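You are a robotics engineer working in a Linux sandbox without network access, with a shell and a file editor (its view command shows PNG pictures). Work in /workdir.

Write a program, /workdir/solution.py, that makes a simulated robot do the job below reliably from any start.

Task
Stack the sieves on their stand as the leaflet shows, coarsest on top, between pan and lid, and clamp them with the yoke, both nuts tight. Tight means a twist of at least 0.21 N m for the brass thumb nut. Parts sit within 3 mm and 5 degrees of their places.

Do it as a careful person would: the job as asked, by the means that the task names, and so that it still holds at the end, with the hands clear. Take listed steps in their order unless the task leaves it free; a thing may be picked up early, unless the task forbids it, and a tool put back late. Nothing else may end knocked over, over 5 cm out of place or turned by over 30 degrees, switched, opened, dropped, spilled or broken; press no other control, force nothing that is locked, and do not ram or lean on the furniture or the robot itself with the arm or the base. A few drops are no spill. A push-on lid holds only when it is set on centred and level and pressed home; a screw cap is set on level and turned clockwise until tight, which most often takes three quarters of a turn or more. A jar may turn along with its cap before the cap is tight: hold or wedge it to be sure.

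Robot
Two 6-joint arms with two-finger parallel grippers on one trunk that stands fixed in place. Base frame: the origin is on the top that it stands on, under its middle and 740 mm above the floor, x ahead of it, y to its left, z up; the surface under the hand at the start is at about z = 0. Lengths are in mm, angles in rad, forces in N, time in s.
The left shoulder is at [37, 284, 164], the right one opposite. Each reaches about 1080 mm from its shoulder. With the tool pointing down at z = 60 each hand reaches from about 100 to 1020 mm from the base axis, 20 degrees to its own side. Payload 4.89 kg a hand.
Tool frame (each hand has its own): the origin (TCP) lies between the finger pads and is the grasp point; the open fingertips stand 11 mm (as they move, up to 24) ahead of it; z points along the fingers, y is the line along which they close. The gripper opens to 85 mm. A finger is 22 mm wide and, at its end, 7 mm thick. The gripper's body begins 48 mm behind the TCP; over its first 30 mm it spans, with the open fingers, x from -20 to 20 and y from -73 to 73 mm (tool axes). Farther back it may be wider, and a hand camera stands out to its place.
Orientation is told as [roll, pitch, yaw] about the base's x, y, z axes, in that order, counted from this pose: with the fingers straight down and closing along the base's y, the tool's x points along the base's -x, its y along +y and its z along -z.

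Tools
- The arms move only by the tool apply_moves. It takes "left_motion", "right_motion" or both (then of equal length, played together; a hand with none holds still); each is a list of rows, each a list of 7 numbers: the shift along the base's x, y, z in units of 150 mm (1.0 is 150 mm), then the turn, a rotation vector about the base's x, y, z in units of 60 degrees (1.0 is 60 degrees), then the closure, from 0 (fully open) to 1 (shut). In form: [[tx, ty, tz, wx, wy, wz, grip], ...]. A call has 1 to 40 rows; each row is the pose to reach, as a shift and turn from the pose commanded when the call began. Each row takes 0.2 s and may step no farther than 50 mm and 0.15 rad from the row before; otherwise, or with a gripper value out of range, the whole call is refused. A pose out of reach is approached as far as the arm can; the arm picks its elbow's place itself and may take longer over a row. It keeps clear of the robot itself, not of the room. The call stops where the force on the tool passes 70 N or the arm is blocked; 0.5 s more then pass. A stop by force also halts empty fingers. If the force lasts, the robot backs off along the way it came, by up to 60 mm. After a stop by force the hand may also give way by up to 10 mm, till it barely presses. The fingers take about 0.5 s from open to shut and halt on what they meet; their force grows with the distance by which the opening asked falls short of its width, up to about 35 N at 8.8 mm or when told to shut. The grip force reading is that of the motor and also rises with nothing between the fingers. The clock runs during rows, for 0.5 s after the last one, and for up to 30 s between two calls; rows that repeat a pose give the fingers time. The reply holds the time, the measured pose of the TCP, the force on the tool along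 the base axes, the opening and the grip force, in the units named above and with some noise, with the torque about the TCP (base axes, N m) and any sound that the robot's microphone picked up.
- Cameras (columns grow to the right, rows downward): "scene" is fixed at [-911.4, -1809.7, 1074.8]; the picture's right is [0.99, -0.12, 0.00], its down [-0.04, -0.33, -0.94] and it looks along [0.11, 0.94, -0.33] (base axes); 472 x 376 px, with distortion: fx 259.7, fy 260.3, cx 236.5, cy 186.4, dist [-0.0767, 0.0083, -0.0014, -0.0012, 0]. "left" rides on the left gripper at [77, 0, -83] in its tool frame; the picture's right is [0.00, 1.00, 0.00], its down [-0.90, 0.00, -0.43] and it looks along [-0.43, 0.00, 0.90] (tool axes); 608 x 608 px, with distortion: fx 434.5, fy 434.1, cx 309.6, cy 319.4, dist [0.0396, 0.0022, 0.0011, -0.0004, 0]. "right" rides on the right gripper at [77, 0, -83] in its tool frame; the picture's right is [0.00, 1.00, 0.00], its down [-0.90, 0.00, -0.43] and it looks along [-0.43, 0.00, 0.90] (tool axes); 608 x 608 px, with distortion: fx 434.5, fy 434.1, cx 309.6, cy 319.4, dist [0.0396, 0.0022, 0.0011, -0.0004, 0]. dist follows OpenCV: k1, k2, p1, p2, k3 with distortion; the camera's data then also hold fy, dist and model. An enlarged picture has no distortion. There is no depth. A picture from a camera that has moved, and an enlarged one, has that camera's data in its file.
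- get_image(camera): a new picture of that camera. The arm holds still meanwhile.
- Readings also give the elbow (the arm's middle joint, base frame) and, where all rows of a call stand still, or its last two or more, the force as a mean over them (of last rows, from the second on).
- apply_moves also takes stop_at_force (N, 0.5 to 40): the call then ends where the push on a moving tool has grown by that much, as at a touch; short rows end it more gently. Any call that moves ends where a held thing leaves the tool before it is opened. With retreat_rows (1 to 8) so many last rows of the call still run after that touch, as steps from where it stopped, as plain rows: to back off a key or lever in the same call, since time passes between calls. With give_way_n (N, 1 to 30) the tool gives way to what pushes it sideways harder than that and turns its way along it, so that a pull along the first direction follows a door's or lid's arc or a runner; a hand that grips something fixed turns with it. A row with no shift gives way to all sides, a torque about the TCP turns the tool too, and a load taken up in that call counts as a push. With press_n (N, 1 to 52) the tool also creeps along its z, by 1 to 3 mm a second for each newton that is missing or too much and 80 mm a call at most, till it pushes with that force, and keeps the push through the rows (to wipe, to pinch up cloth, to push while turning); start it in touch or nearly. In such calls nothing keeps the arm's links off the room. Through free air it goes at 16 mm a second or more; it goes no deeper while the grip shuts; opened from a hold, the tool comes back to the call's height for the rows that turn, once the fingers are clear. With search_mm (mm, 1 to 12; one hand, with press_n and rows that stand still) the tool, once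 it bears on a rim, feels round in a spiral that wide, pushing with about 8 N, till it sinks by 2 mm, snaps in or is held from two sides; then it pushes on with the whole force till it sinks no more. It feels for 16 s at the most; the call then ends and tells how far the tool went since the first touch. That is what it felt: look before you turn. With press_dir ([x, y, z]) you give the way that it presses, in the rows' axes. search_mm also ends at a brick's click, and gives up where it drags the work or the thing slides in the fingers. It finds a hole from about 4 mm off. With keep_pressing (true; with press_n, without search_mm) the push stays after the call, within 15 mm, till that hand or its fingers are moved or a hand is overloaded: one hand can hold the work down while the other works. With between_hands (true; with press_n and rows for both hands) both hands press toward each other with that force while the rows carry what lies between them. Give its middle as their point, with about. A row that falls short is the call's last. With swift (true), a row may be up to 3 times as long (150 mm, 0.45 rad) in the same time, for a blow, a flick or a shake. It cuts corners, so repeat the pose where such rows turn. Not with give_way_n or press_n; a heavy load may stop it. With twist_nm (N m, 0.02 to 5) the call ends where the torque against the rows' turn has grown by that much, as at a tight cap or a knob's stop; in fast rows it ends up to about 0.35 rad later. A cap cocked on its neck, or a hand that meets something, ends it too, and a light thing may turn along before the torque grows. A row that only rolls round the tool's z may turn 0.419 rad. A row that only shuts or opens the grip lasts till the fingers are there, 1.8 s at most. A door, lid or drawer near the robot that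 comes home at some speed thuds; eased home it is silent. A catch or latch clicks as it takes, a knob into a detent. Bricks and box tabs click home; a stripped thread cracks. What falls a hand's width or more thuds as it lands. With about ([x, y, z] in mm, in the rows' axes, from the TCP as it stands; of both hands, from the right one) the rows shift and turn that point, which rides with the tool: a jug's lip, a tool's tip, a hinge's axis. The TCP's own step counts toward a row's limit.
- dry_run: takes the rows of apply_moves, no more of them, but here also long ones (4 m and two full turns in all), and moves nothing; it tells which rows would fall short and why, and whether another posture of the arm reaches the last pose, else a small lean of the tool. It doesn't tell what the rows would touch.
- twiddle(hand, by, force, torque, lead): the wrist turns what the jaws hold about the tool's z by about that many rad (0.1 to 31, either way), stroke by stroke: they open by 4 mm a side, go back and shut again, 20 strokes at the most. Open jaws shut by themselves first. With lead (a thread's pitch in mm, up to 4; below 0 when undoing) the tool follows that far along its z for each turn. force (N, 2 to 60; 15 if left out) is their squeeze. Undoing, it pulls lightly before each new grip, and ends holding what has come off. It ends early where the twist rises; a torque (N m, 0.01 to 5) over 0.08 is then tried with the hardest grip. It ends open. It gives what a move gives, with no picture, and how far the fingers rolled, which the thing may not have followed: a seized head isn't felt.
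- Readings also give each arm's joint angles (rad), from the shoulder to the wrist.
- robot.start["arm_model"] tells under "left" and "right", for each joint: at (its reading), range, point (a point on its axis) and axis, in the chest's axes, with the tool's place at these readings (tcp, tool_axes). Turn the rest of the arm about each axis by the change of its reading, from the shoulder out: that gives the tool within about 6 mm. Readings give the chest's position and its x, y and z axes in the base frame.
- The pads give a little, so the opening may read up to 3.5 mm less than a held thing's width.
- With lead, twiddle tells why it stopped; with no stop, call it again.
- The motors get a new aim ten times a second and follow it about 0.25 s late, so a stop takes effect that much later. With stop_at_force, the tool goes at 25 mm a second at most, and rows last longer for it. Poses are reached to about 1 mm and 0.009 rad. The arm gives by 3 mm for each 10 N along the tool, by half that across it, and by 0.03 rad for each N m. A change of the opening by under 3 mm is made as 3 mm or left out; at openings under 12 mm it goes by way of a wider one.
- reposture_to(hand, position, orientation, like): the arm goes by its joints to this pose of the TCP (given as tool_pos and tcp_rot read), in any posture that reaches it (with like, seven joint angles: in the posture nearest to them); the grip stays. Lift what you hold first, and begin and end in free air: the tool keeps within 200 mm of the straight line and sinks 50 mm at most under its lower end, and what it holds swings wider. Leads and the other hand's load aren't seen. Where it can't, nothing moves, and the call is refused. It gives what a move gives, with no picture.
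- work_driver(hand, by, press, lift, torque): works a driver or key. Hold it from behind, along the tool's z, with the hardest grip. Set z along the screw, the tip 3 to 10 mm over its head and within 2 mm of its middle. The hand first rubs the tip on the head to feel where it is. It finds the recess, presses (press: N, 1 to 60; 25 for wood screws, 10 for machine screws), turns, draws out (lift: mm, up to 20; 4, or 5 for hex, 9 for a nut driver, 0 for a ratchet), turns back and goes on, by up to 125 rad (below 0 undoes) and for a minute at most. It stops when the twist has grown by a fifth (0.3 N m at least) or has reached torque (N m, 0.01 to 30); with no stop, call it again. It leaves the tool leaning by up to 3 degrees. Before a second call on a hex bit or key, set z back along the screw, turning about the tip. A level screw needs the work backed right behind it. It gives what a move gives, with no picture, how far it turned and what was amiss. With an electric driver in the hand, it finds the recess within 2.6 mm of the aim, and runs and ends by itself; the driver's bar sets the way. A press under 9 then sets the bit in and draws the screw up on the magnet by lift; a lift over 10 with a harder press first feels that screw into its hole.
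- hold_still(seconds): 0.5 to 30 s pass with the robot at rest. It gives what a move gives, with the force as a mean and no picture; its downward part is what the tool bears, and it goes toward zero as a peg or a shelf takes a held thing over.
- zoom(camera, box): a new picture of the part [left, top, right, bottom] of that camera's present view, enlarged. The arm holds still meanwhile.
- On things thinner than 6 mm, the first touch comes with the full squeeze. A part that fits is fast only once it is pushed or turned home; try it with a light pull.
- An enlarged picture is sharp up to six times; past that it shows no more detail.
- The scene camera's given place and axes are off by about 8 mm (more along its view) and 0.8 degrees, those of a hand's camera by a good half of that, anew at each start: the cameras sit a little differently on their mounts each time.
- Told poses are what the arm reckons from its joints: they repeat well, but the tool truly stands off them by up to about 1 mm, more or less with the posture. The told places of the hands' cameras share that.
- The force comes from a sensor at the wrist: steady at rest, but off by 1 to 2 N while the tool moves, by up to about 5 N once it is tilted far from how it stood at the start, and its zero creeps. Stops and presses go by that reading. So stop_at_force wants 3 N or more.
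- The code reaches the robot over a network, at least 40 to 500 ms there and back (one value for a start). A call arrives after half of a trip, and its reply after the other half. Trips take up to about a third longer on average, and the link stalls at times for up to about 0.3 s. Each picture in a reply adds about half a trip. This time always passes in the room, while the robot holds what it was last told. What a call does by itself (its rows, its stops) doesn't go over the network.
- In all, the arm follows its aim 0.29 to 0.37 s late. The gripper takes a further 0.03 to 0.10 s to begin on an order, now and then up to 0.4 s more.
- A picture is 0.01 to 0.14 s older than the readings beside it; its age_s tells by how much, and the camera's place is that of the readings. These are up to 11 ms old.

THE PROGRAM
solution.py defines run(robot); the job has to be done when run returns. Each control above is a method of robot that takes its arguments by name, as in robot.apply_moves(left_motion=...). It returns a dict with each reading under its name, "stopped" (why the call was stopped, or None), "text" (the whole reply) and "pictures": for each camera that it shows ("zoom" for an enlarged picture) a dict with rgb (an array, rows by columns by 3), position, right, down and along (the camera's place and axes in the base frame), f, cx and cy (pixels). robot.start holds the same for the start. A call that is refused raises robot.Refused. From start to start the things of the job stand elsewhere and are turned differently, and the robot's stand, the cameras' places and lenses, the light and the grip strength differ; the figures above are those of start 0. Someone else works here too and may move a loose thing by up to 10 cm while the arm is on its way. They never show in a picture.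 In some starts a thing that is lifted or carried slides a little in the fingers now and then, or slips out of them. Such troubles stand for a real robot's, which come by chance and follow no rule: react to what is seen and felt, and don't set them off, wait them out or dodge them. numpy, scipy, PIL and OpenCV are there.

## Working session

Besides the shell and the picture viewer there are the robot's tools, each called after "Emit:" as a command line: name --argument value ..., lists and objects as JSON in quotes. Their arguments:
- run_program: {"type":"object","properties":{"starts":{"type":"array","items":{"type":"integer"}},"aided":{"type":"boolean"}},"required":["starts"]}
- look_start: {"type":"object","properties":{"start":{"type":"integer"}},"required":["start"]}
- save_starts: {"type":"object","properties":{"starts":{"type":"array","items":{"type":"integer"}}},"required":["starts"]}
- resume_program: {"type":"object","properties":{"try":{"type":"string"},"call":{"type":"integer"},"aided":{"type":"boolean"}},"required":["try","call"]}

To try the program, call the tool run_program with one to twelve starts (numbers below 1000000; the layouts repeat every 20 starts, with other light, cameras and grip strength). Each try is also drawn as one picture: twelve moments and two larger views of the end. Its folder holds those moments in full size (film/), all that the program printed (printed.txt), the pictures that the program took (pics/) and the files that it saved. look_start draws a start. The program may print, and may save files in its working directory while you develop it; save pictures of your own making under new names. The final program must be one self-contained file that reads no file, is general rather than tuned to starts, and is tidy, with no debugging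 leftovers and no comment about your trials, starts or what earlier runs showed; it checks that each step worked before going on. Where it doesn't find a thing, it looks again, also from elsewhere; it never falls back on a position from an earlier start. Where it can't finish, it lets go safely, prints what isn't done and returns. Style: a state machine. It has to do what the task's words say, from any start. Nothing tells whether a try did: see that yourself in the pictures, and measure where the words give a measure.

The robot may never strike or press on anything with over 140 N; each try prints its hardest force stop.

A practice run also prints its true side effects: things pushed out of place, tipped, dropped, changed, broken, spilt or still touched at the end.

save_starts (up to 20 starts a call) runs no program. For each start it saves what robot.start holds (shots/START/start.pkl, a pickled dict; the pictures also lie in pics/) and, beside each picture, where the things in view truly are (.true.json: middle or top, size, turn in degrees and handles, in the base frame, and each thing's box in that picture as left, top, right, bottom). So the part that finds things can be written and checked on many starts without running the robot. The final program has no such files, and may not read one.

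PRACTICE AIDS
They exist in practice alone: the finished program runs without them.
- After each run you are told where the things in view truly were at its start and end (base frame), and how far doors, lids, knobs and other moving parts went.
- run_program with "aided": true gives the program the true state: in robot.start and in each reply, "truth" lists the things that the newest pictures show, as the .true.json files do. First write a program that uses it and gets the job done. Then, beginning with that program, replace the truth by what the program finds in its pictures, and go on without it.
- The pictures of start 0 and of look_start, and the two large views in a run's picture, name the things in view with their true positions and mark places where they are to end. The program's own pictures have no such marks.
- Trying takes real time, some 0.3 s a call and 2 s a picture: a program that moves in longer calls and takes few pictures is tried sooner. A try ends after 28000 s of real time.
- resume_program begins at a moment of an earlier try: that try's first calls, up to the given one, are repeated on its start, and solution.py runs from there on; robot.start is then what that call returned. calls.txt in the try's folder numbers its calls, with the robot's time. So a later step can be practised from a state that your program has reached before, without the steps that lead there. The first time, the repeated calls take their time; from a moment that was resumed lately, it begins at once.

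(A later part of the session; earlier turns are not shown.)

View /workdir/pics/s4.png

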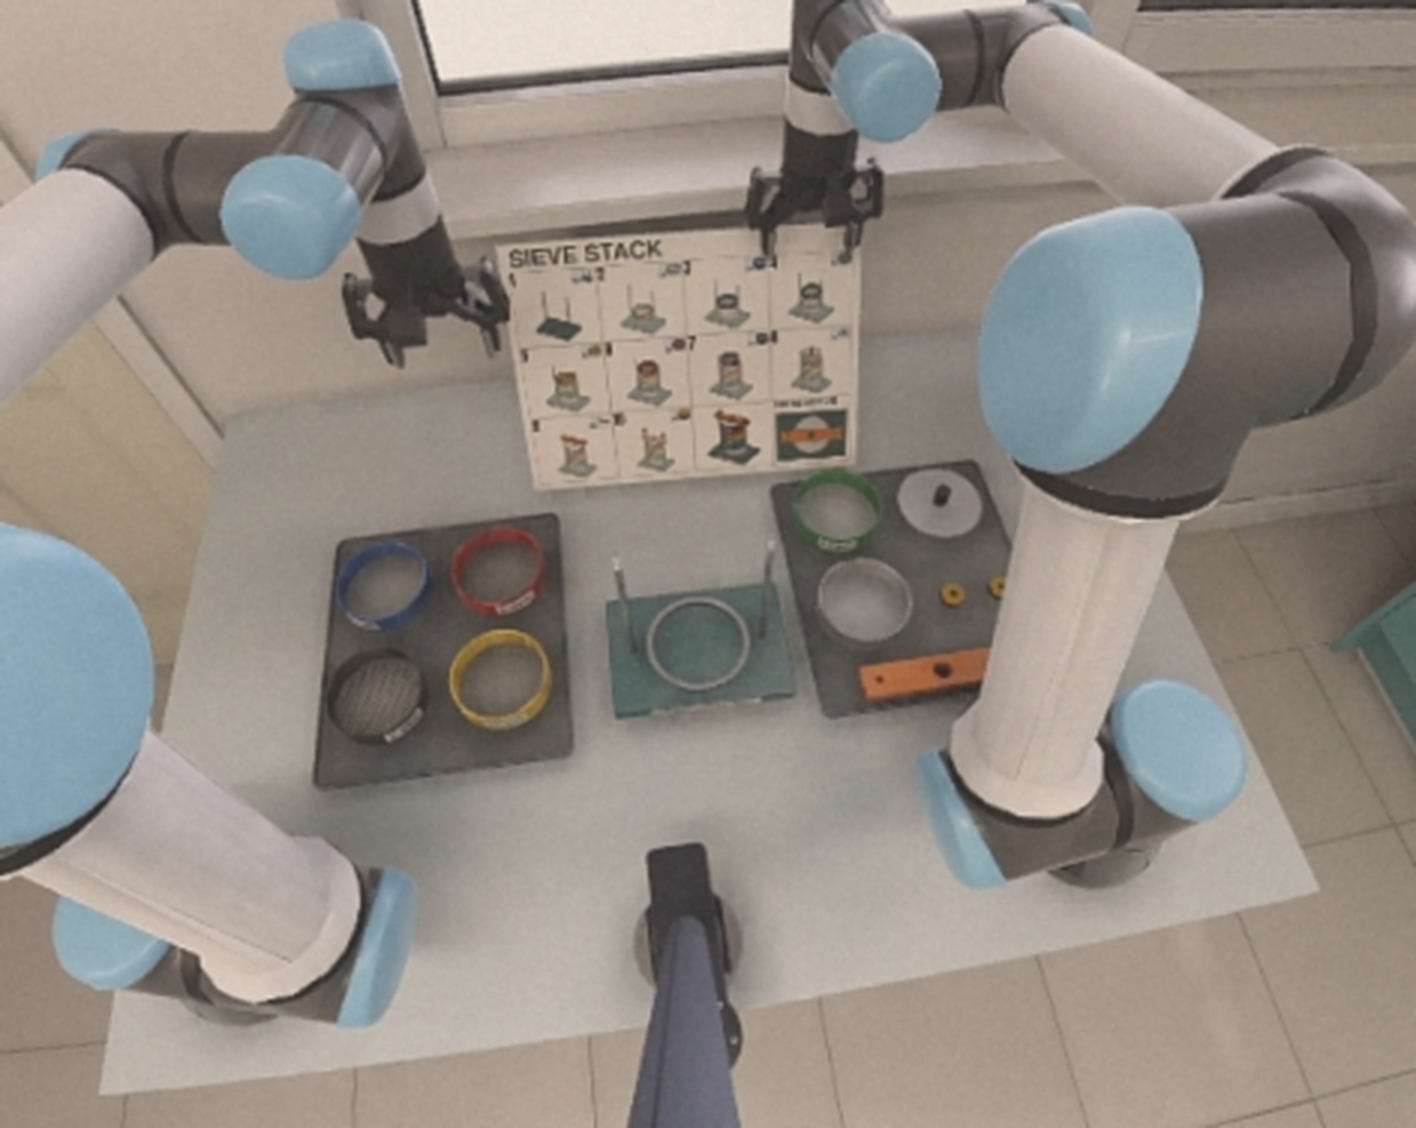

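View /workdir/pics/all.png

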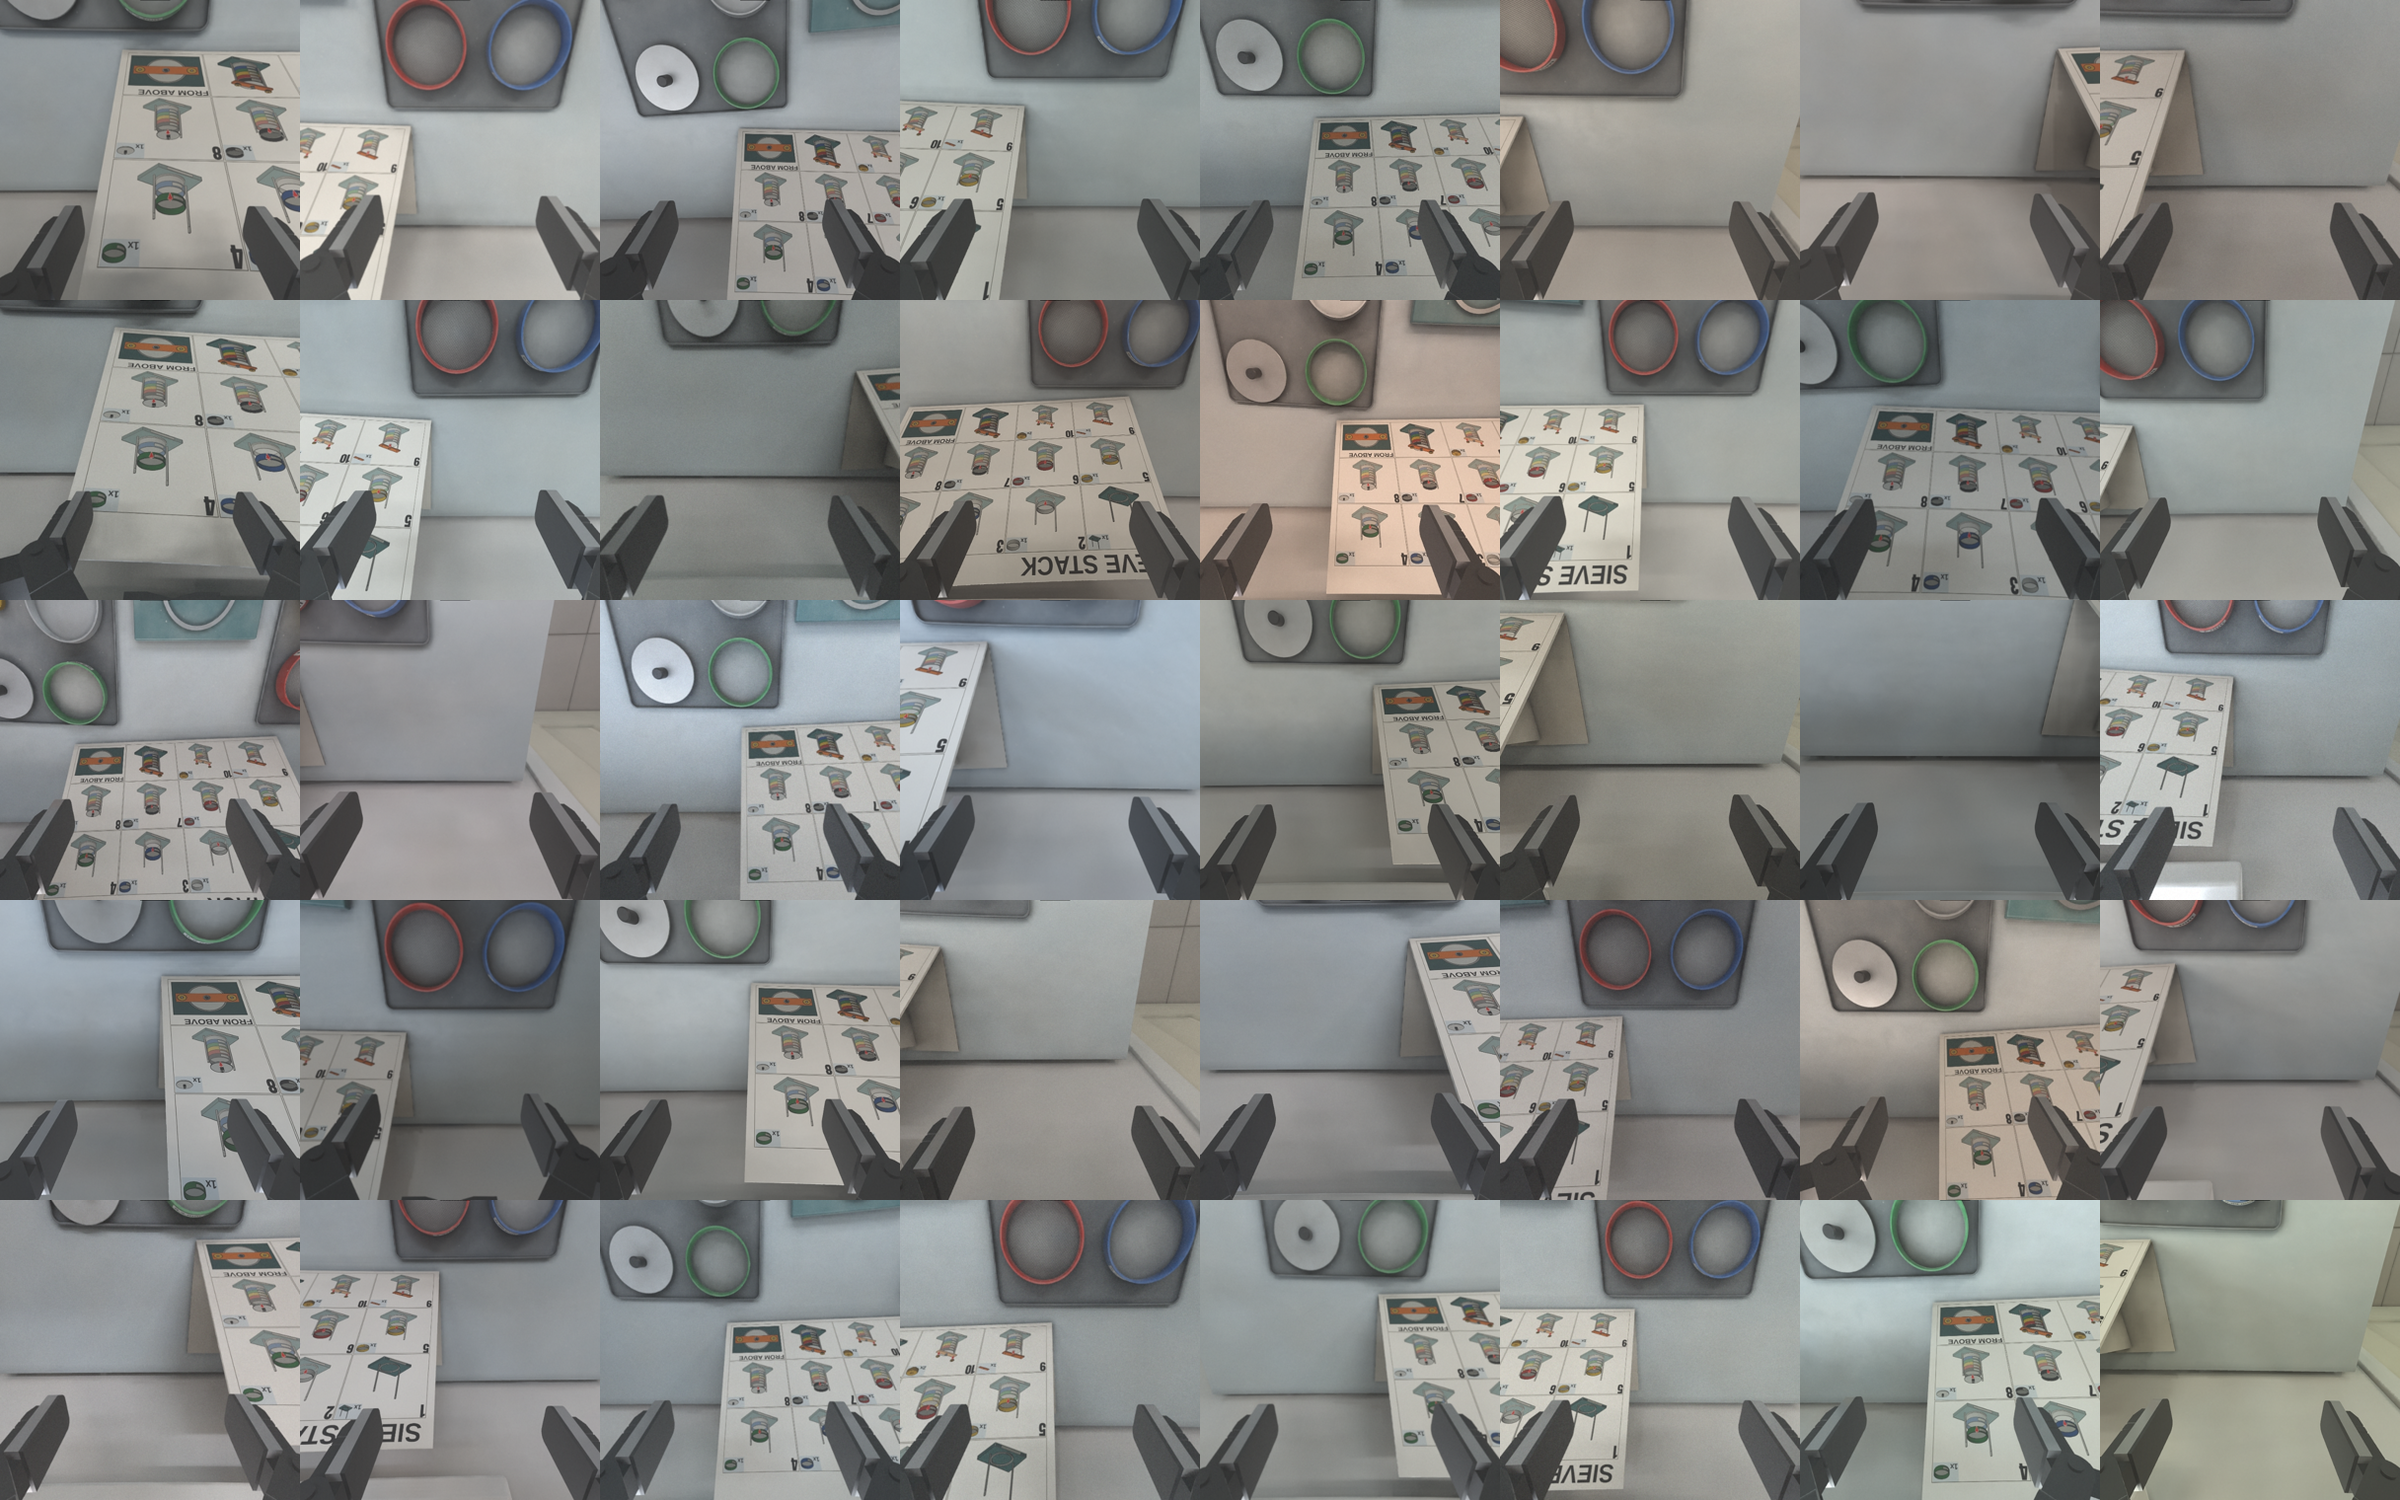

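```bash
mkdir -p /workdir/dev; cd /workdir; cat > dev/base.py <<'EOF'
import numpy as np, cv2, pickle
from scipy.spatial.transform import Rotation as Rot
R0 = np.diag([-1.0, 1.0, -1.0])
def rpy(r,p,y): return Rot.from_euler('xyz',[r,p,y]).as_matrix() @ R0
class Arm:
    def __init__(s, robot, hand):
        s.r=robot; s.h=hand
        s.p=np.array(robot.start[hand+'_tool_pos'],float); s.R=rpy(*robot.start[hand+'_tcp_rot'])
        s.g=1-robot.start[hand+'_width']/85.; s.g=min(1,max(0,s.g))
    def rows(s,p,R,g,step=45,hold=0):
        d=np.array(p,float)-s.p; w=Rot.from_matrix(R@s.R.T).as_rotvec()
        n=int(max(1,np.ceil(np.linalg.norm(d)/step),np.ceil(np.linalg.norm(w)/0.14)))
        rows=[list(d*(i/n)/150)+list(w*(i/n)/np.radians(60))+[g] for i in range(1,n+1)]
        return rows+[rows[-1]]*hold
    def go(s,p=None,R=None,g=None,step=45,hold=0,**kw):
        p=s.p if p is None else np.array(p,float); R=s.R if R is None else R; g=s.g if g is None else g
        rep=s.r.apply_moves(**{s.h+'_motion':[[float(x) for x in r] for r in s.rows(p,R,g,step,hold)]},**kw)
        s.p=p; s.R=R; s.g=g
        if rep['stopped']:
            s.p=np.array(rep[s.h+'_tool_pos'],float); s.R=rpy(*rep[s.h+'_tcp_rot'])
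        print(s.h,'go',np.round(p,1),'->',rep[s.h+'_tool_pos'],rep[s.h+'_tcp_rot'],'F',rep[s.h+'_force'],'T',rep[s.h+'_torque'],'w',rep[s.h+'_width'],rep[s.h+'_finger_force'],rep['stopped'],list(rep.get('pictures',{})))
        return rep
def save(name,obj): pickle.dump(obj,open(name+'.pkl','wb'))
EOF
cat dev/base.py > solution.py; cat >> solution.py <<'EOF'
def run(robot):
    L=Arm(robot,'left'); R=Arm(robot,'right')
    L.go([L.p[0],L.p[1],380]); rep=R.go([R.p[0],R.p[1],380])
    print(rep['text']); print(rep.keys())
    L.go([400,300,380])
    R.go([450,-81,380],rpy(0,-0.4,0))
    rep=robot.get_image(camera='right'); print(rep['text']); print(rep.keys())
    R.go([480,-81,250],rpy(0,-0.5,0))
    robot.get_image(camera='right')
    for b in [[0,0,304,304],[304,0,608,304],[0,200,304,504],[304,200,608,504]]:
        rep=robot.zoom(camera='right',box=b)
    print(rep['text']); print({k:(v if k!='rgb' else v.shape) for k,v in rep['pictures']['zoom'].items()})
    R.go([450,-81,380],rpy(0,0,0))
    R.go([300,-40,330],rpy(0,0,0))
    robot.get_image(camera='right')
    R.go([330,-315,330],rpy(0,0,0))
    robot.get_image(camera='right')
    R.go([250,-315,150],rpy(0,0,0))
    robot.get_image(camera='right')
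    L.go([330,235,330])
    robot.get_image(camera='left')
    L.go([250,235,150])
    robot.get_image(camera='left')
EOF
```

```text
(no output)
```

Emit:
run_program --starts '[0]' --aided true

```text
start 0: the program ran to its end; ended at 18 s after 22 calls; force stops 0; side effects: none; picture: runs/003_start0/film.png
truly, at the start (base frame, mm): sieve stand middle [305.0, -40.0, 112.0], turned -90.0 degrees; receiver pan middle [327.0, -247.0, 22.0], turned -90.0 degrees; blue sieve middle [437.0, 303.0, 22.0], turned -120.0 degrees; green sieve middle [461.0, -247.0, 22.0], turned -103.0 degrees; yellow sieve middle [297.0, 167.0, 22.0], turned -86.0 degrees; red sieve middle [437.0, 167.0, 22.0], turned -69.0 degrees; black sieve middle [297.0, 303.0, 22.0], turned -52.0 degrees; sieve lid middle [461.0, -383.0, 23.0], turned -90.0 degrees; clamp yoke middle [234.0, -315.0, 17.0], turned -90.0 degrees; sieve stack leaflet middle [647.0, -81.0, 133.0], turned -91.0 degrees; sieve tray middle [365.0, 235.0, 5.0], turned -90.0 degrees; sieve clamp tray middle [365.0, -315.0, 6.0], turned -90.0 degrees
truly, at the end (base frame, mm): sieve stand middle [305.0, -40.0, 112.0], turned -90.0 degrees; receiver pan middle [327.0, -247.0, 22.0], turned -90.0 degrees; blue sieve middle [437.0, 303.0, 22.0], turned -120.0 degrees; green sieve middle [461.0, -247.0, 22.0], turned -103.0 degrees; yellow sieve middle [297.0, 167.0, 22.0], turned -86.0 degrees; red sieve middle [437.0, 167.0, 22.0], turned -69.0 degrees; black sieve middle [297.0, 303.0, 22.0], turned -52.0 degrees; sieve lid middle [461.0, -383.0, 23.0], turned -90.0 degrees; clamp yoke middle [234.0, -315.0, 17.0], turned -90.0 degrees; brass thumb nut middle [327.0, -357.0, 12.0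], turned 90.0 degrees; brass thumb nut middle [323.0, -408.0, 12.0], turned 80.0 degrees; sieve clamp tray middle [365.0, -315.0, 6.0], turned -90.0 degrees; sieve tray middle [365.0, 235.0, 5.0], turned -90.0 degrees
 [0.166, -0.003, 0.0, 1.491, 1.487, 1.571, 0.166]
left_elbow: [57.9, 413.1, 589.0]
right_tool_pos: [631.9, -240.0, 380.4]
right_tcp_rot: [0.002, 0.0, 0.0]
right_force: [-0.1, 0.6, -0.5]
right_torque: [-0.09, -0.02, 0.0]
right_width: 85.1
right_finger_force: 0.1
right_joint angles: [0.079, 0.223, 0.0, 1.234, 1.459, 1.569, 0.079]
right_elbow: [153.9, -406.0, 578.2]
right joints allow a turn about the tool's z of: [2.967, -3.142]
chest position: [-0.3, -0.0, 163.8]
chest axes: [[1.0, 0.0, 0.0], [0.0, 1.0, 0.0], [0.0, 0.0, 1.0]]
dict_keys(['stopped', 'text', 'clock', 'left_tool_pos', 'left_tcp_rot', 'left_force', 'left_torque', 'left_width', 'left_finger_force', 'left_joint angles', 'left_elbow', 'right_tool_pos', 'right_tcp_rot', 'right_force', 'right_torque', 'right_width', 'right_finger_force', 'right_joint angles', 'right_elbow', "right joints allow a turn about the tool's z of", 'chest position', 'chest axes', 'truth', 'pictures'])
left go [400. 300. 380.] -> [400.0, 299.8, 379.5] [-0.004, -0.004, 0.0] F [0.2, -0.1, -0.5] T [0.02, 0.04, -0.01] w 85.1 0.0 None []
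right go [450. -81. 380.] -> [449.7, -81.2, 379.9] [0.0, -0.402, 0.0] F [-0.2, 0.7, 0.0] T [-0.11, -0.02, -0.02] w 85.1 0.2 None []
taken
dict_keys(['stopped', 'text', 'taken', 'truth', 'pictures'])
right go [480. -81. 250.] -> [479.5, -81.4, 250.3] [0.002, -0.499, 0.0] F [-1.0, 0.9, 0.0] T [-0.13, -0.09, -0.04] w 85.1 0.1 None []
2.01 times; it has an f, cx and cy of its own
{'position': array([371.8, -82.2, 286.6]), 'right': array([2.0e-04, 1.0e+00, 2.9e-03]), 'down': array([ 0.5837, -0.0024,  0.8119]), 'along': array([ 0.8119,  0.0015, -0.5837]), 'f': 873.3, 'cx': 15.0, 'cy': 239.7, 'age_s': 0.03, 'rgb': (608, 608, 3)}
right go [450. -81. 380.] -> [449.5, -81.4, 380.7] [-0.001, -0.005, 0.0] F [-0.1, -0.1, 0.0] T [0.02, 0.02, 0.01] w 85.1 0.0 None []
right go [300. -40. 330.] -> [299.4, -40.8, 329.8] [-0.003, -0.004, 0.0] F [0.1, 0.1, 0.0] T [-0.01, 0.01, 0.0] w 85.1 0.2 None []
right go [ 330. -315.  330.] -> [329.7, -315.3, 330.0] [0.005, -0.002, 0.0] F [0.5, -0.2, 0.4] T [0.02, 0.08, 0.01] w 85.1 0.0 None []
right go [ 250. -315.  150.] -> [250.3, -315.3, 149.7] [0.0, -0.002, 0.0] F [-0.1, 0.3, 0.1] T [-0.05, -0.01, 0.0] w 85.1 0.0 None []
left go [330. 235. 330.] -> [330.5, 235.4, 329.9] [0.002, -0.001, 0.0] F [0.2, 0.3, -0.3] T [-0.04, 0.06, 0.0] w 85.1 0.0 None []
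left go [250. 235. 150.] -> [250.1, 234.8, 149.9] [0.0, 0.0, 0.0] F [-0.3, 0.3, -0.1] T [-0.03, -0.02, 0.0] w 85.1 0.1 None []
```

```bash
cd /workdir; ls -R runs/003_start0; cat runs/003_start0/calls.txt | cut -c1-200
```

```text
runs/003_start0:
calls.txt
film
film.png
pics
printed.txt
solution.py

runs/003_start0/film:
00_0s.png
01_0s.png
02_6s.png
03_6s.png
04_6s.png
05_11s.png
06_11s.png
07_16s.png
08_16s.png
09_16s.png
10_18s.png
11_18s.png

runs/003_start0/pics:
000_left.json
000_left.png
000_right.json
000_right.png
000_scene.json
000_scene.png
006_right.json
006_right.png
008_right.json
008_right.png
009_zoom.json
009_zoom.png
010_zoom.json
010_zoom.png
011_zoom.json
011_zoom.png
012_zoom.json
012_zoom.png
015_right.json
015_right.png
018_right.json
018_right.png
020_right.json
020_right.png
023_left.json
023_left.png
025_left.json
025_left.png
1 1.5 s apply_moves
2 2.7 s apply_moves
3 4.2 s apply_moves
4 6.1 s apply_moves
5 6.2 s get_image
6 7.5 s apply_moves
7 7.5 s get_image
8 7.6 s zoom
9 7.8 s zoom
10 7.9 s zoom
11 8.0 s zoom
12 9.6 s apply_moves
13 11.1 s apply_moves
14 11.1 s get_image
15 13.2 s apply_moves
16 13.2 s get_image
17 14.9 s apply_moves
18 15.0 s get_image
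19 16.3 s apply_moves
20 16.3 s get_image
21 18.0 s apply_moves
22 18.1 s get_image
```

View /workdir/runs/003_start0/film.png

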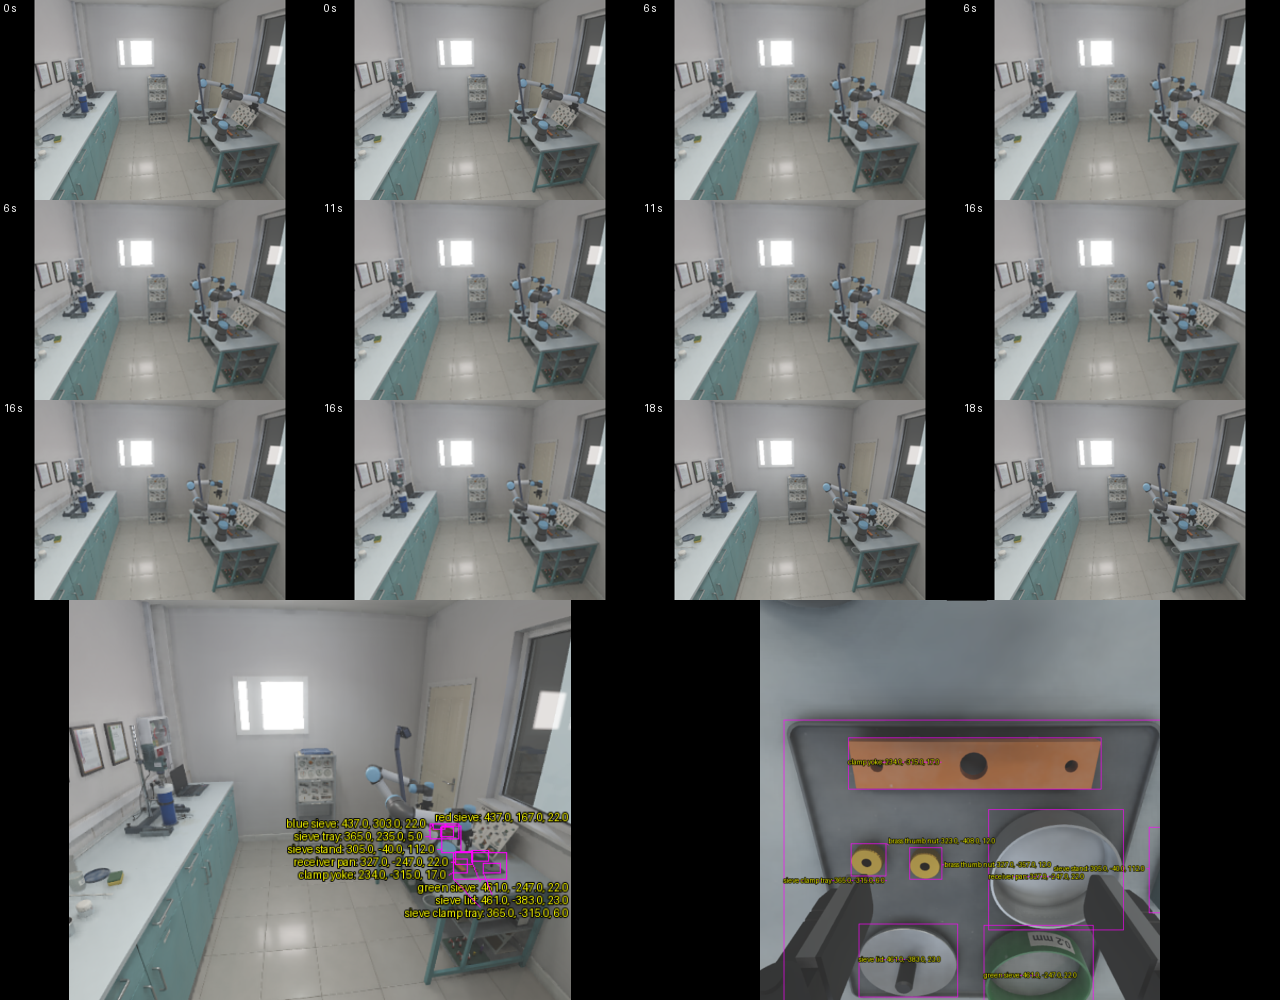

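```bash
cd /workdir; cat > dev/mont.py <<'EOF'
import sys
from PIL import Image, ImageDraw
out=sys.argv[1]; cols=int(sys.argv[2]); rot=int(sys.argv[3]); fs=sys.argv[4:]
S=608
W=Image.new('RGB',(S*cols,S*((len(fs)+cols-1)//cols)))
for i,f in enumerate(fs):
    im=Image.open(f).convert('RGB')
    if im.size!=(S,S):
        k=S/max(im.size); im=im.resize((int(im.width*k),int(im.height*k)),Image.LANCZOS)
    if rot: im=im.rotate(180)
    ImageDraw.Draw(im).text((4,4),f[-30:],fill=(255,255,0))
    W.paste(im,((i%cols)*S,(i//cols)*S))
W.save(out)
EOF
P=runs/003_start0/pics; python3 dev/mont.py pics/m1.png 3 1 $P/006_right.png $P/008_right.png $P/009_zoom.png $P/010_zoom.png $P/011_zoom.png $P/012_zoom.png; python3 dev/mont.py pics/m2.png 3 1 $P/015_right.png $P/018_right.png $P/020_right.png $P/023_left.png $P/025_left.png
```

```text
(no output)
```

View /workdir/pics/m1.png

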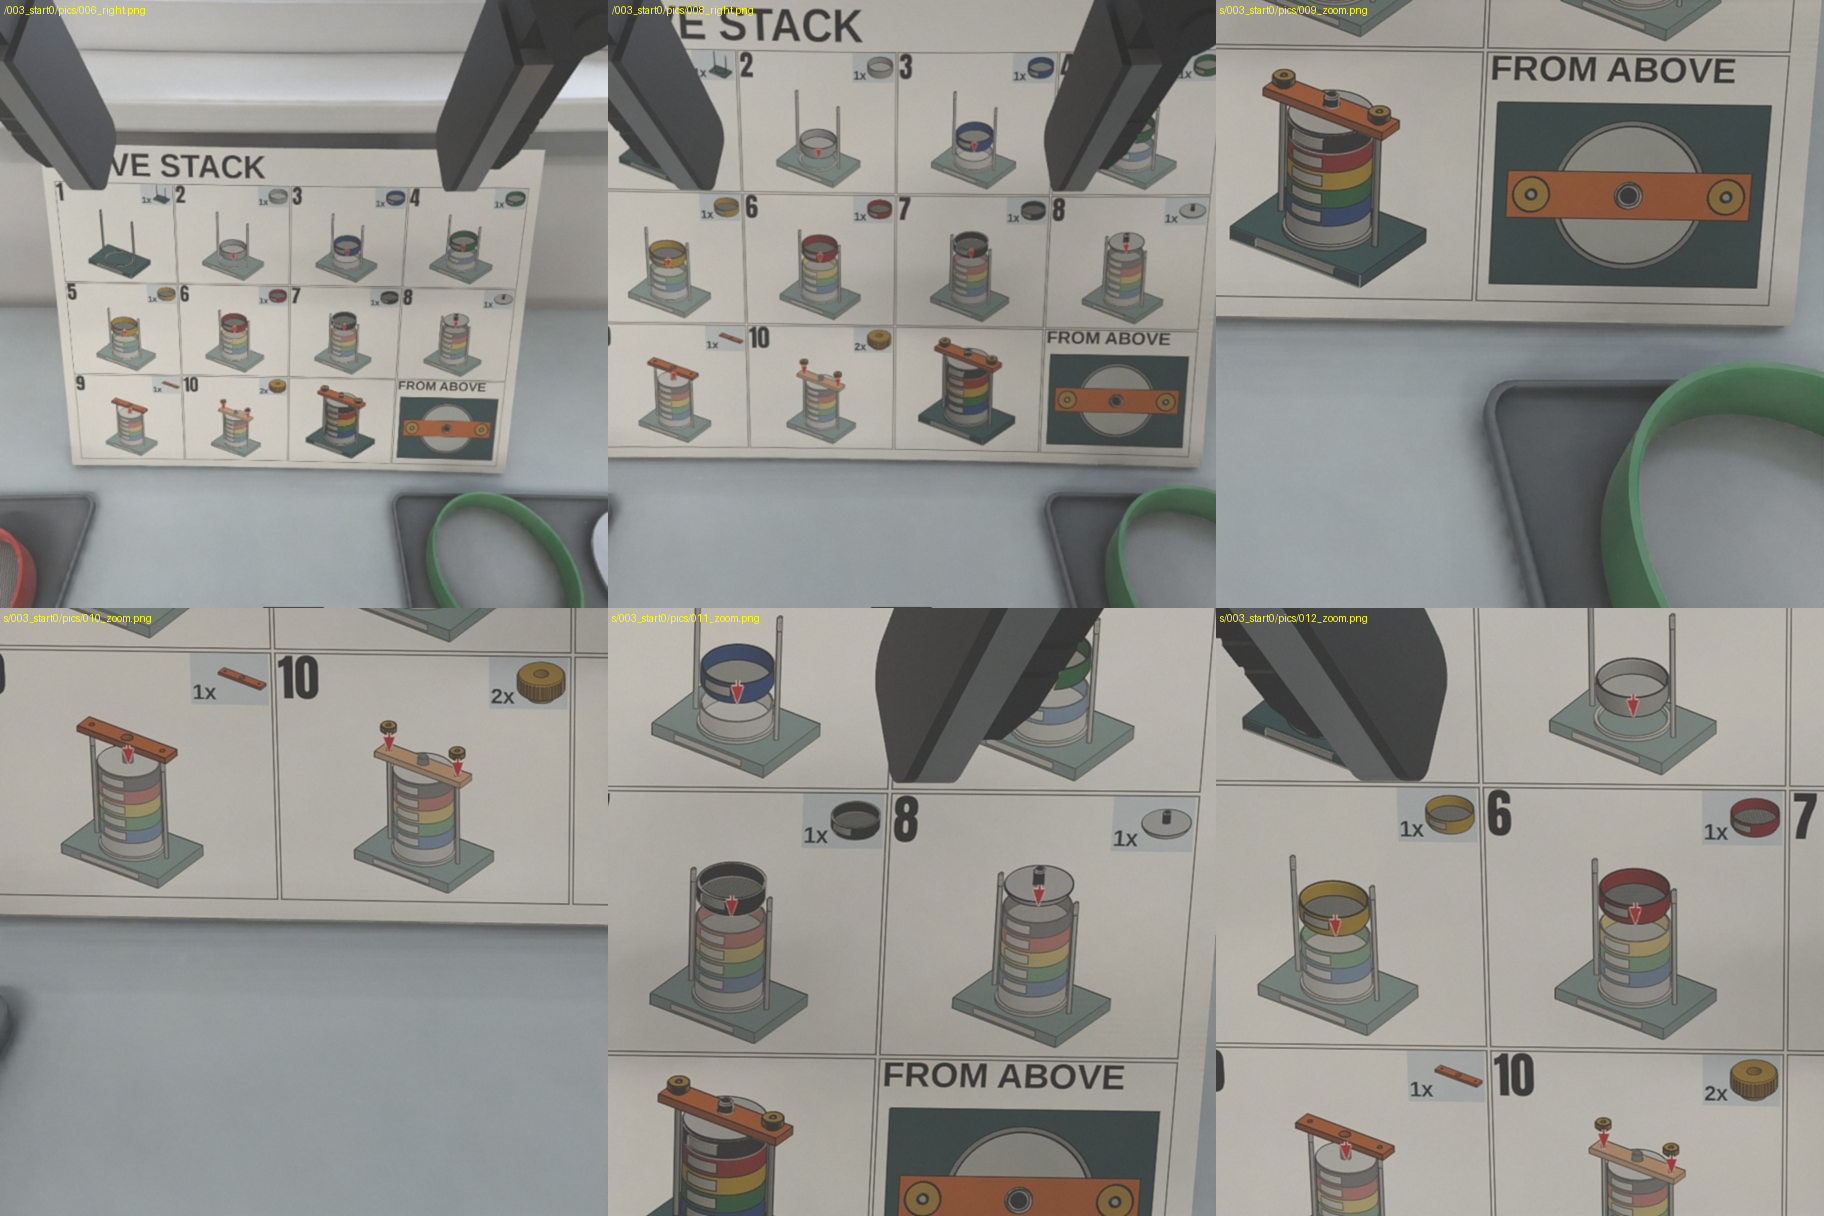

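View /workdir/pics/m2.png

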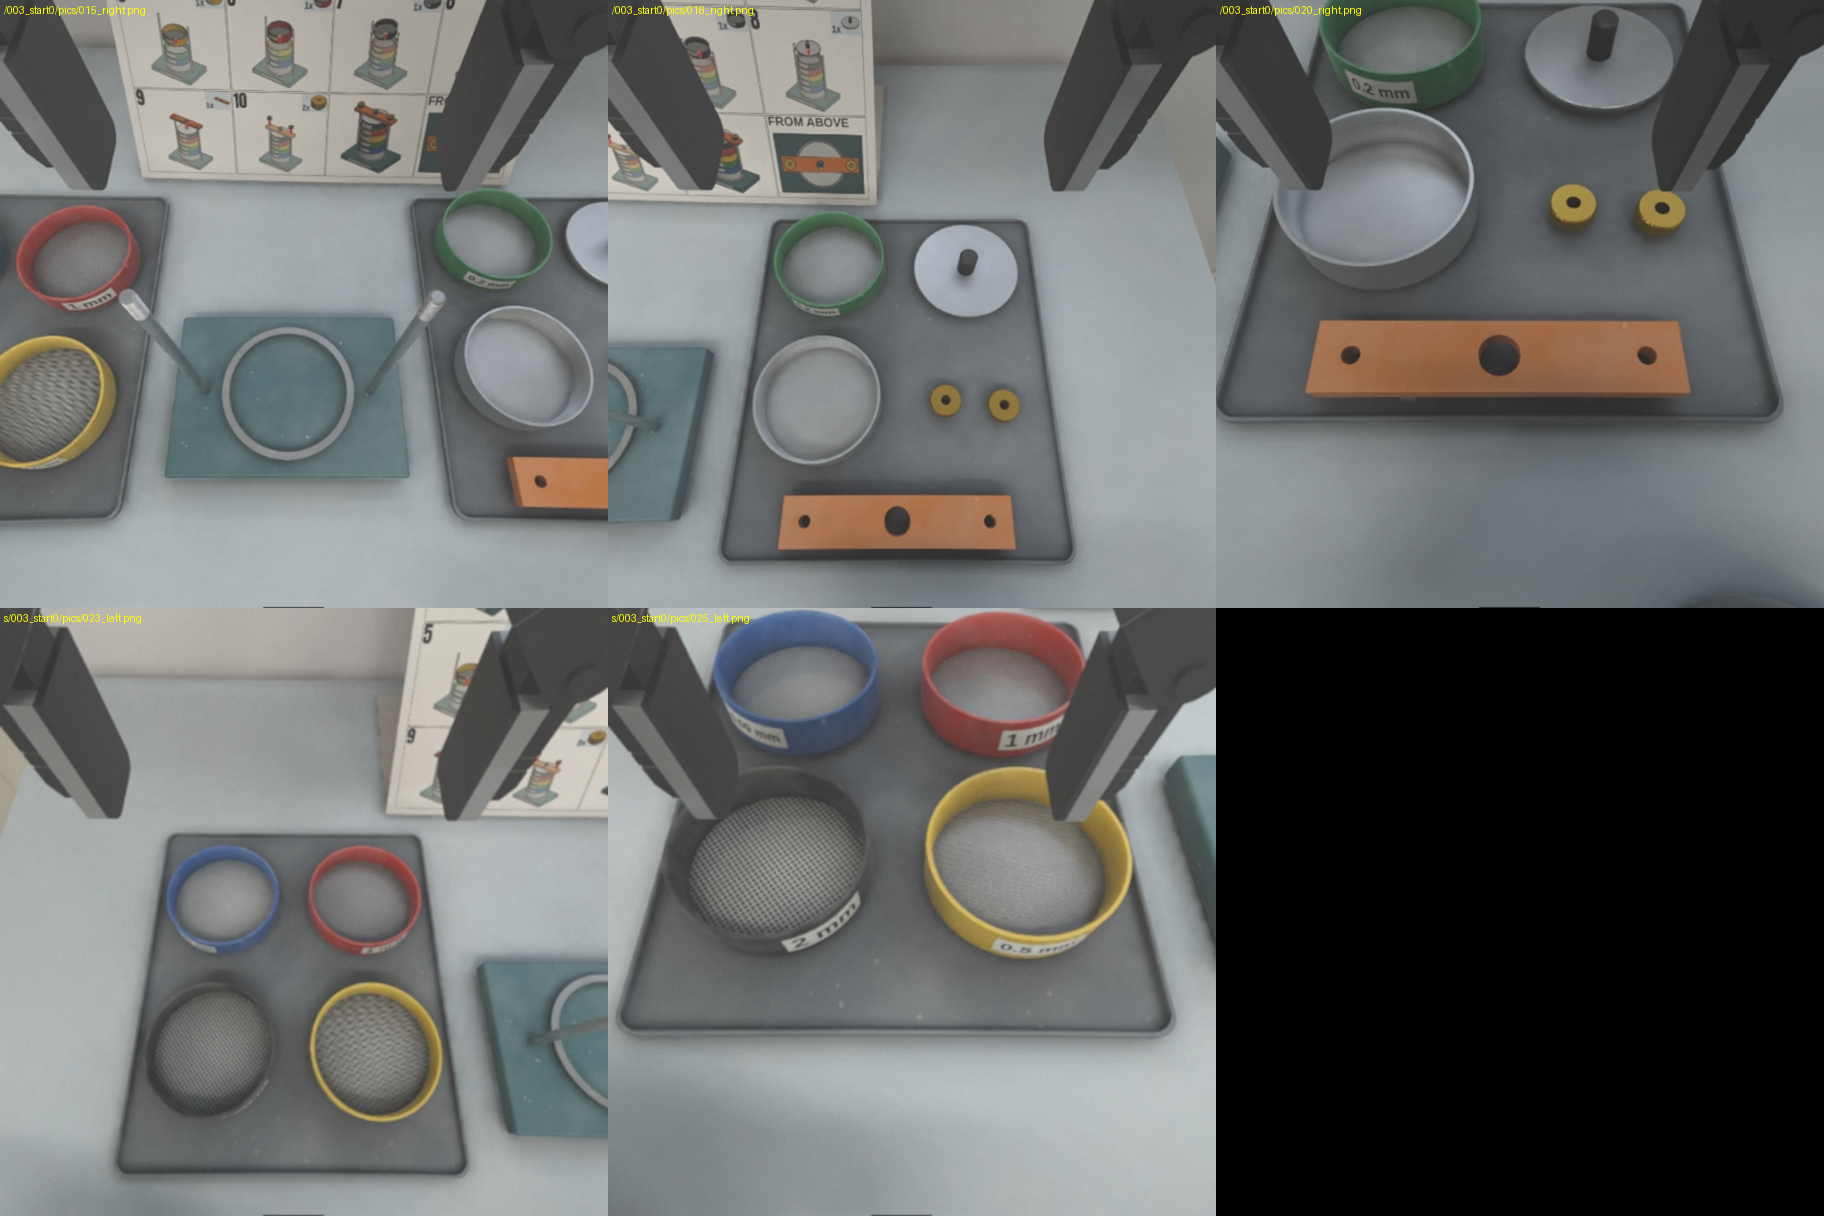

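```bash
cd /workdir; cat dev/base.py > solution.py; cat >> solution.py <<'EOF'
D=np.radians
def run(robot):
    L=Arm(robot,'left'); R=Arm(robot,'right')
    data=[]
    def pic(A,box=None):
        rep=robot.get_image(camera=A.h) if box is None else robot.zoom(camera=A.h,box=box)
        p=rep['pictures'][A.h if box is None else 'zoom']
        data.append(dict(hand=A.h,pic=p,pos=last[A.h][A.h+'_tool_pos'],rot=last[A.h][A.h+'_tcp_rot'],truth=rep.get('truth')))
    last={}
    def go(A,*a,**k):
        last[A.h]=A.go(*a,hold=1,**k); return last[A.h]
    go(L,[L.p[0],L.p[1],380]); go(R,[R.p[0],R.p[1],380])
    go(L,[400,330,380])
    for p,y in [([330,-40,300],0),([305,-10,300],90),([305,-70,300],-90),([305,-40,260],-90),([290,-40,280],-150),([305,-40,260],0),([305,-40,260],90)]:
        go(R,p,rpy(0,0,D(y)) if abs(y-np.degrees(Rot.from_matrix(R.R@R0).as_euler('xyz')[2]))<179 else rpy(0,0,0))
        go(R,p,rpy(0,0,D(y))); pic(R)
    go(R,[330,-300,300],rpy(0,0,0)); pic(R)
    for p,y in [([330,-300,200],0),([330,-300,200],90),([330,-300,200],0),([330,-320,200],-90),([300,-320,120],-90),([300,-320,120],0),([440,-320,150],0)]:
        go(R,p,rpy(0,0,D(y))); pic(R)
    # the right hand seen by the left camera
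    go(R,[400,-200,330],rpy(0,0,0))
    go(L,[400,150,400],rpy(-D(55),0,0)@Rot.from_euler('z',D(90)).as_matrix()); pic(L)
    go(R,None,rpy(0,0,D(90))); pic(L)
    go(R,None,rpy(0,0,0),g=1); pic(L); pic(R)
    go(R,None,rpy(0,0,D(-90))); pic(L)
    go(R,None,None,g=0.75); pic(L); pic(R)
    save('data',data)
EOF
```

```text
(no output)
```

Emit:
run_program --starts '[0]' --aided true

```text
start 0: the program ran to its end; ended at 73 s after 53 calls; force stops 0; side effects: none; picture: runs/004_start0/film.png
truly, at the start (base frame, mm): sieve stand middle [305.0, -40.0, 112.0], turned -90.0 degrees; receiver pan middle [327.0, -247.0, 22.0], turned -90.0 degrees; blue sieve middle [437.0, 303.0, 22.0], turned -120.0 degrees; green sieve middle [461.0, -247.0, 22.0], turned -103.0 degrees; yellow sieve middle [297.0, 167.0, 22.0], turned -86.0 degrees; red sieve middle [437.0, 167.0, 22.0], turned -69.0 degrees; black sieve middle [297.0, 303.0, 22.0], turned -52.0 degrees; sieve lid middle [461.0, -383.0, 23.0], turned -90.0 degrees; clamp yoke middle [234.0, -315.0, 17.0], turned -90.0 degrees; sieve stack leaflet middle [647.0, -81.0, 133.0], turned -91.0 degrees; sieve tray middle [365.0, 235.0, 5.0], turned -90.0 degrees; sieve clamp tray middle [365.0, -315.0, 6.0], turned -90.0 degrees
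truly, at the end (base frame, mm): sieve stand middle [305.0, -40.0, 112.0], turned -90.0 degrees; receiver pan middle [327.0, -247.0, 22.0], turned -90.0 degrees; blue sieve middle [437.0, 303.0, 22.0], turned -120.0 degrees; green sieve middle [461.0, -247.0, 22.0], turned -103.0 degrees; red sieve middle [437.0, 167.0, 22.0], turned -69.0 degrees; sieve lid middle [461.0, -383.0, 23.0], turned -90.0 degrees; clamp yoke middle [234.0, -315.0, 17.0], turned -90.0 degrees; brass thumb nut middle [327.0, -357.0, 12.0], turned 90.0 degrees; brass thumb nut middle [323.0, -408.0, 12.0], turned 80.0 degrees; sieve clamp tray middle [365.0, -315.0, 6.0], turned -90.0 degrees; sieve stack leaflet middle [647.0, -81.0, 133.0], turned -91.0 degrees; sieve tray middle [365.0, 235.0, 5.0], turned -90.0 degrees
truly, parts that move: card tray right outer wall turns from 90 (shut) to 0 (open) degrees: 0 at the start, 0 to 0 on the way, 0 at the end; card tray right inner wall turns from 90 (shut) to 0 (open) degrees: 0 at the start, 0 to 0 on the way, 0 at the end; card tray right back ear turns from 90 (shut) to 0 (open) degrees: 0 at the start, 0 to 0 on the way, 0 at the end
0, 0.0] T [0.0, 0.01, -0.01] w 85.1 0.0 None []
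right go [305. -40. 260.] -> [309.6, -41.5, 255.5] [-0.005, -0.003, 0.267] F [-0.1, 0.7, -0.2] T [-0.11, 0.0, 0.0] w 85.1 0.0 None []
right go [305. -40. 260.] -> [309.5, -41.5, 255.5] [-0.005, -0.002, 0.265] F [-0.1, 0.4, -0.3] T [-0.07, 0.0, 0.01] w 85.1 0.1 None []
right go [305. -40. 260.] -> [309.6, -41.4, 255.3] [-0.004, 0.0, 1.838] F [-0.2, 0.4, 0.1] T [-0.05, -0.02, 0.01] w 85.1 0.1 None []
right go [305. -40. 260.] -> [309.6, -41.4, 255.3] [-0.004, 0.0, 1.836] F [-0.1, 0.6, 0.2] T [-0.09, -0.01, 0.01] w 85.1 0.1 None []
right go [ 330. -300.  300.] -> [334.1, -300.8, 295.4] [-0.002, 0.002, 0.268] F [-0.1, 0.5, 0.4] T [-0.09, -0.02, -0.01] w 85.1 0.1 None []
right go [ 330. -300.  200.] -> [334.1, -300.8, 195.0] [-0.003, 0.002, 0.27] F [-0.2, 0.3, 0.3] T [-0.05, -0.03, 0.02] w 85.1 0.0 None []
right go [ 330. -300.  200.] -> [334.9, -301.2, 195.4] [-0.002, -0.002, 1.836] F [-0.3, 0.1, 0.2] T [-0.02, -0.04, 0.01] w 85.1 0.1 None []
right go [ 330. -300.  200.] -> [334.8, -301.4, 195.1] [-0.004, 0.0, 0.267] F [-0.4, 0.1, 0.2] T [-0.02, -0.06, 0.0] w 85.1 0.2 None []
right go [ 330. -320.  200.] -> [334.1, -321.2, 195.0] [-0.005, 0.002, -1.304] F [0.1, 0.7, 0.1] T [-0.1, 0.02, 0.01] w 85.1 0.1 None []
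right go [ 300. -320.  120.] -> [304.3, -321.2, 115.2] [-0.005, 0.002, -1.302] F [0.5, 0.3, 0.4] T [-0.04, 0.07, 0.0] w 85.1 0.1 None []
right go [ 300. -320.  120.] -> [304.6, -321.0, 114.7] [0.0, 0.001, 0.265] F [0.2, 0.1, 0.3] T [-0.01, 0.04, 0.02] w 85.1 0.0 None []
right go [ 440. -320.  150.] -> [444.7, -320.7, 144.7] [-0.003, 0.001, 0.265] F [0.4, 0.2, -0.2] T [-0.03, 0.06, 0.0] w 85.1 0.1 None []
right go [ 400. -200.  330.] -> [404.5, -201.2, 325.6] [-0.005, 0.0, 0.265] F [0.3, 0.0, 0.0] T [-0.01, 0.03, -0.01] w 85.1 0.0 None []
left go [400. 150. 400.] -> [399.9, 149.8, 400.4] [0.002, -0.964, -1.572] F [1.3, -0.3, 0.6] T [0.21, 0.06, -0.1] w 85.1 0.0 None []
right go [ 400. -200.  330.] -> [404.5, -201.1, 325.1] [-0.002, -0.002, 1.839] F [0.1, 0.0, 0.0] T [-0.01, 0.02, 0.01] w 85.1 0.0 None []
right go [ 400. -200.  330.] -> [404.6, -201.3, 325.5] [-0.005, 0.0, 0.264] F [0.2, 0.1, -0.2] T [-0.02, 0.02, 0.01] w 0.0 26.7 None []
right go [ 400. -200.  330.] -> [404.8, -201.3, 325.3] [-0.009, -0.002, -1.304] F [0.2, 0.4, -0.1] T [-0.06, 0.03, 0.0] w 0.0 26.4 None []
right go [ 400. -200.  330.] -> [404.6, -201.3, 325.3] [0.0, -0.005, -1.304] F [0.3, 0.4, 0.0] T [-0.07, 0.04, 0.01] w 20.9 0.0 None []
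```

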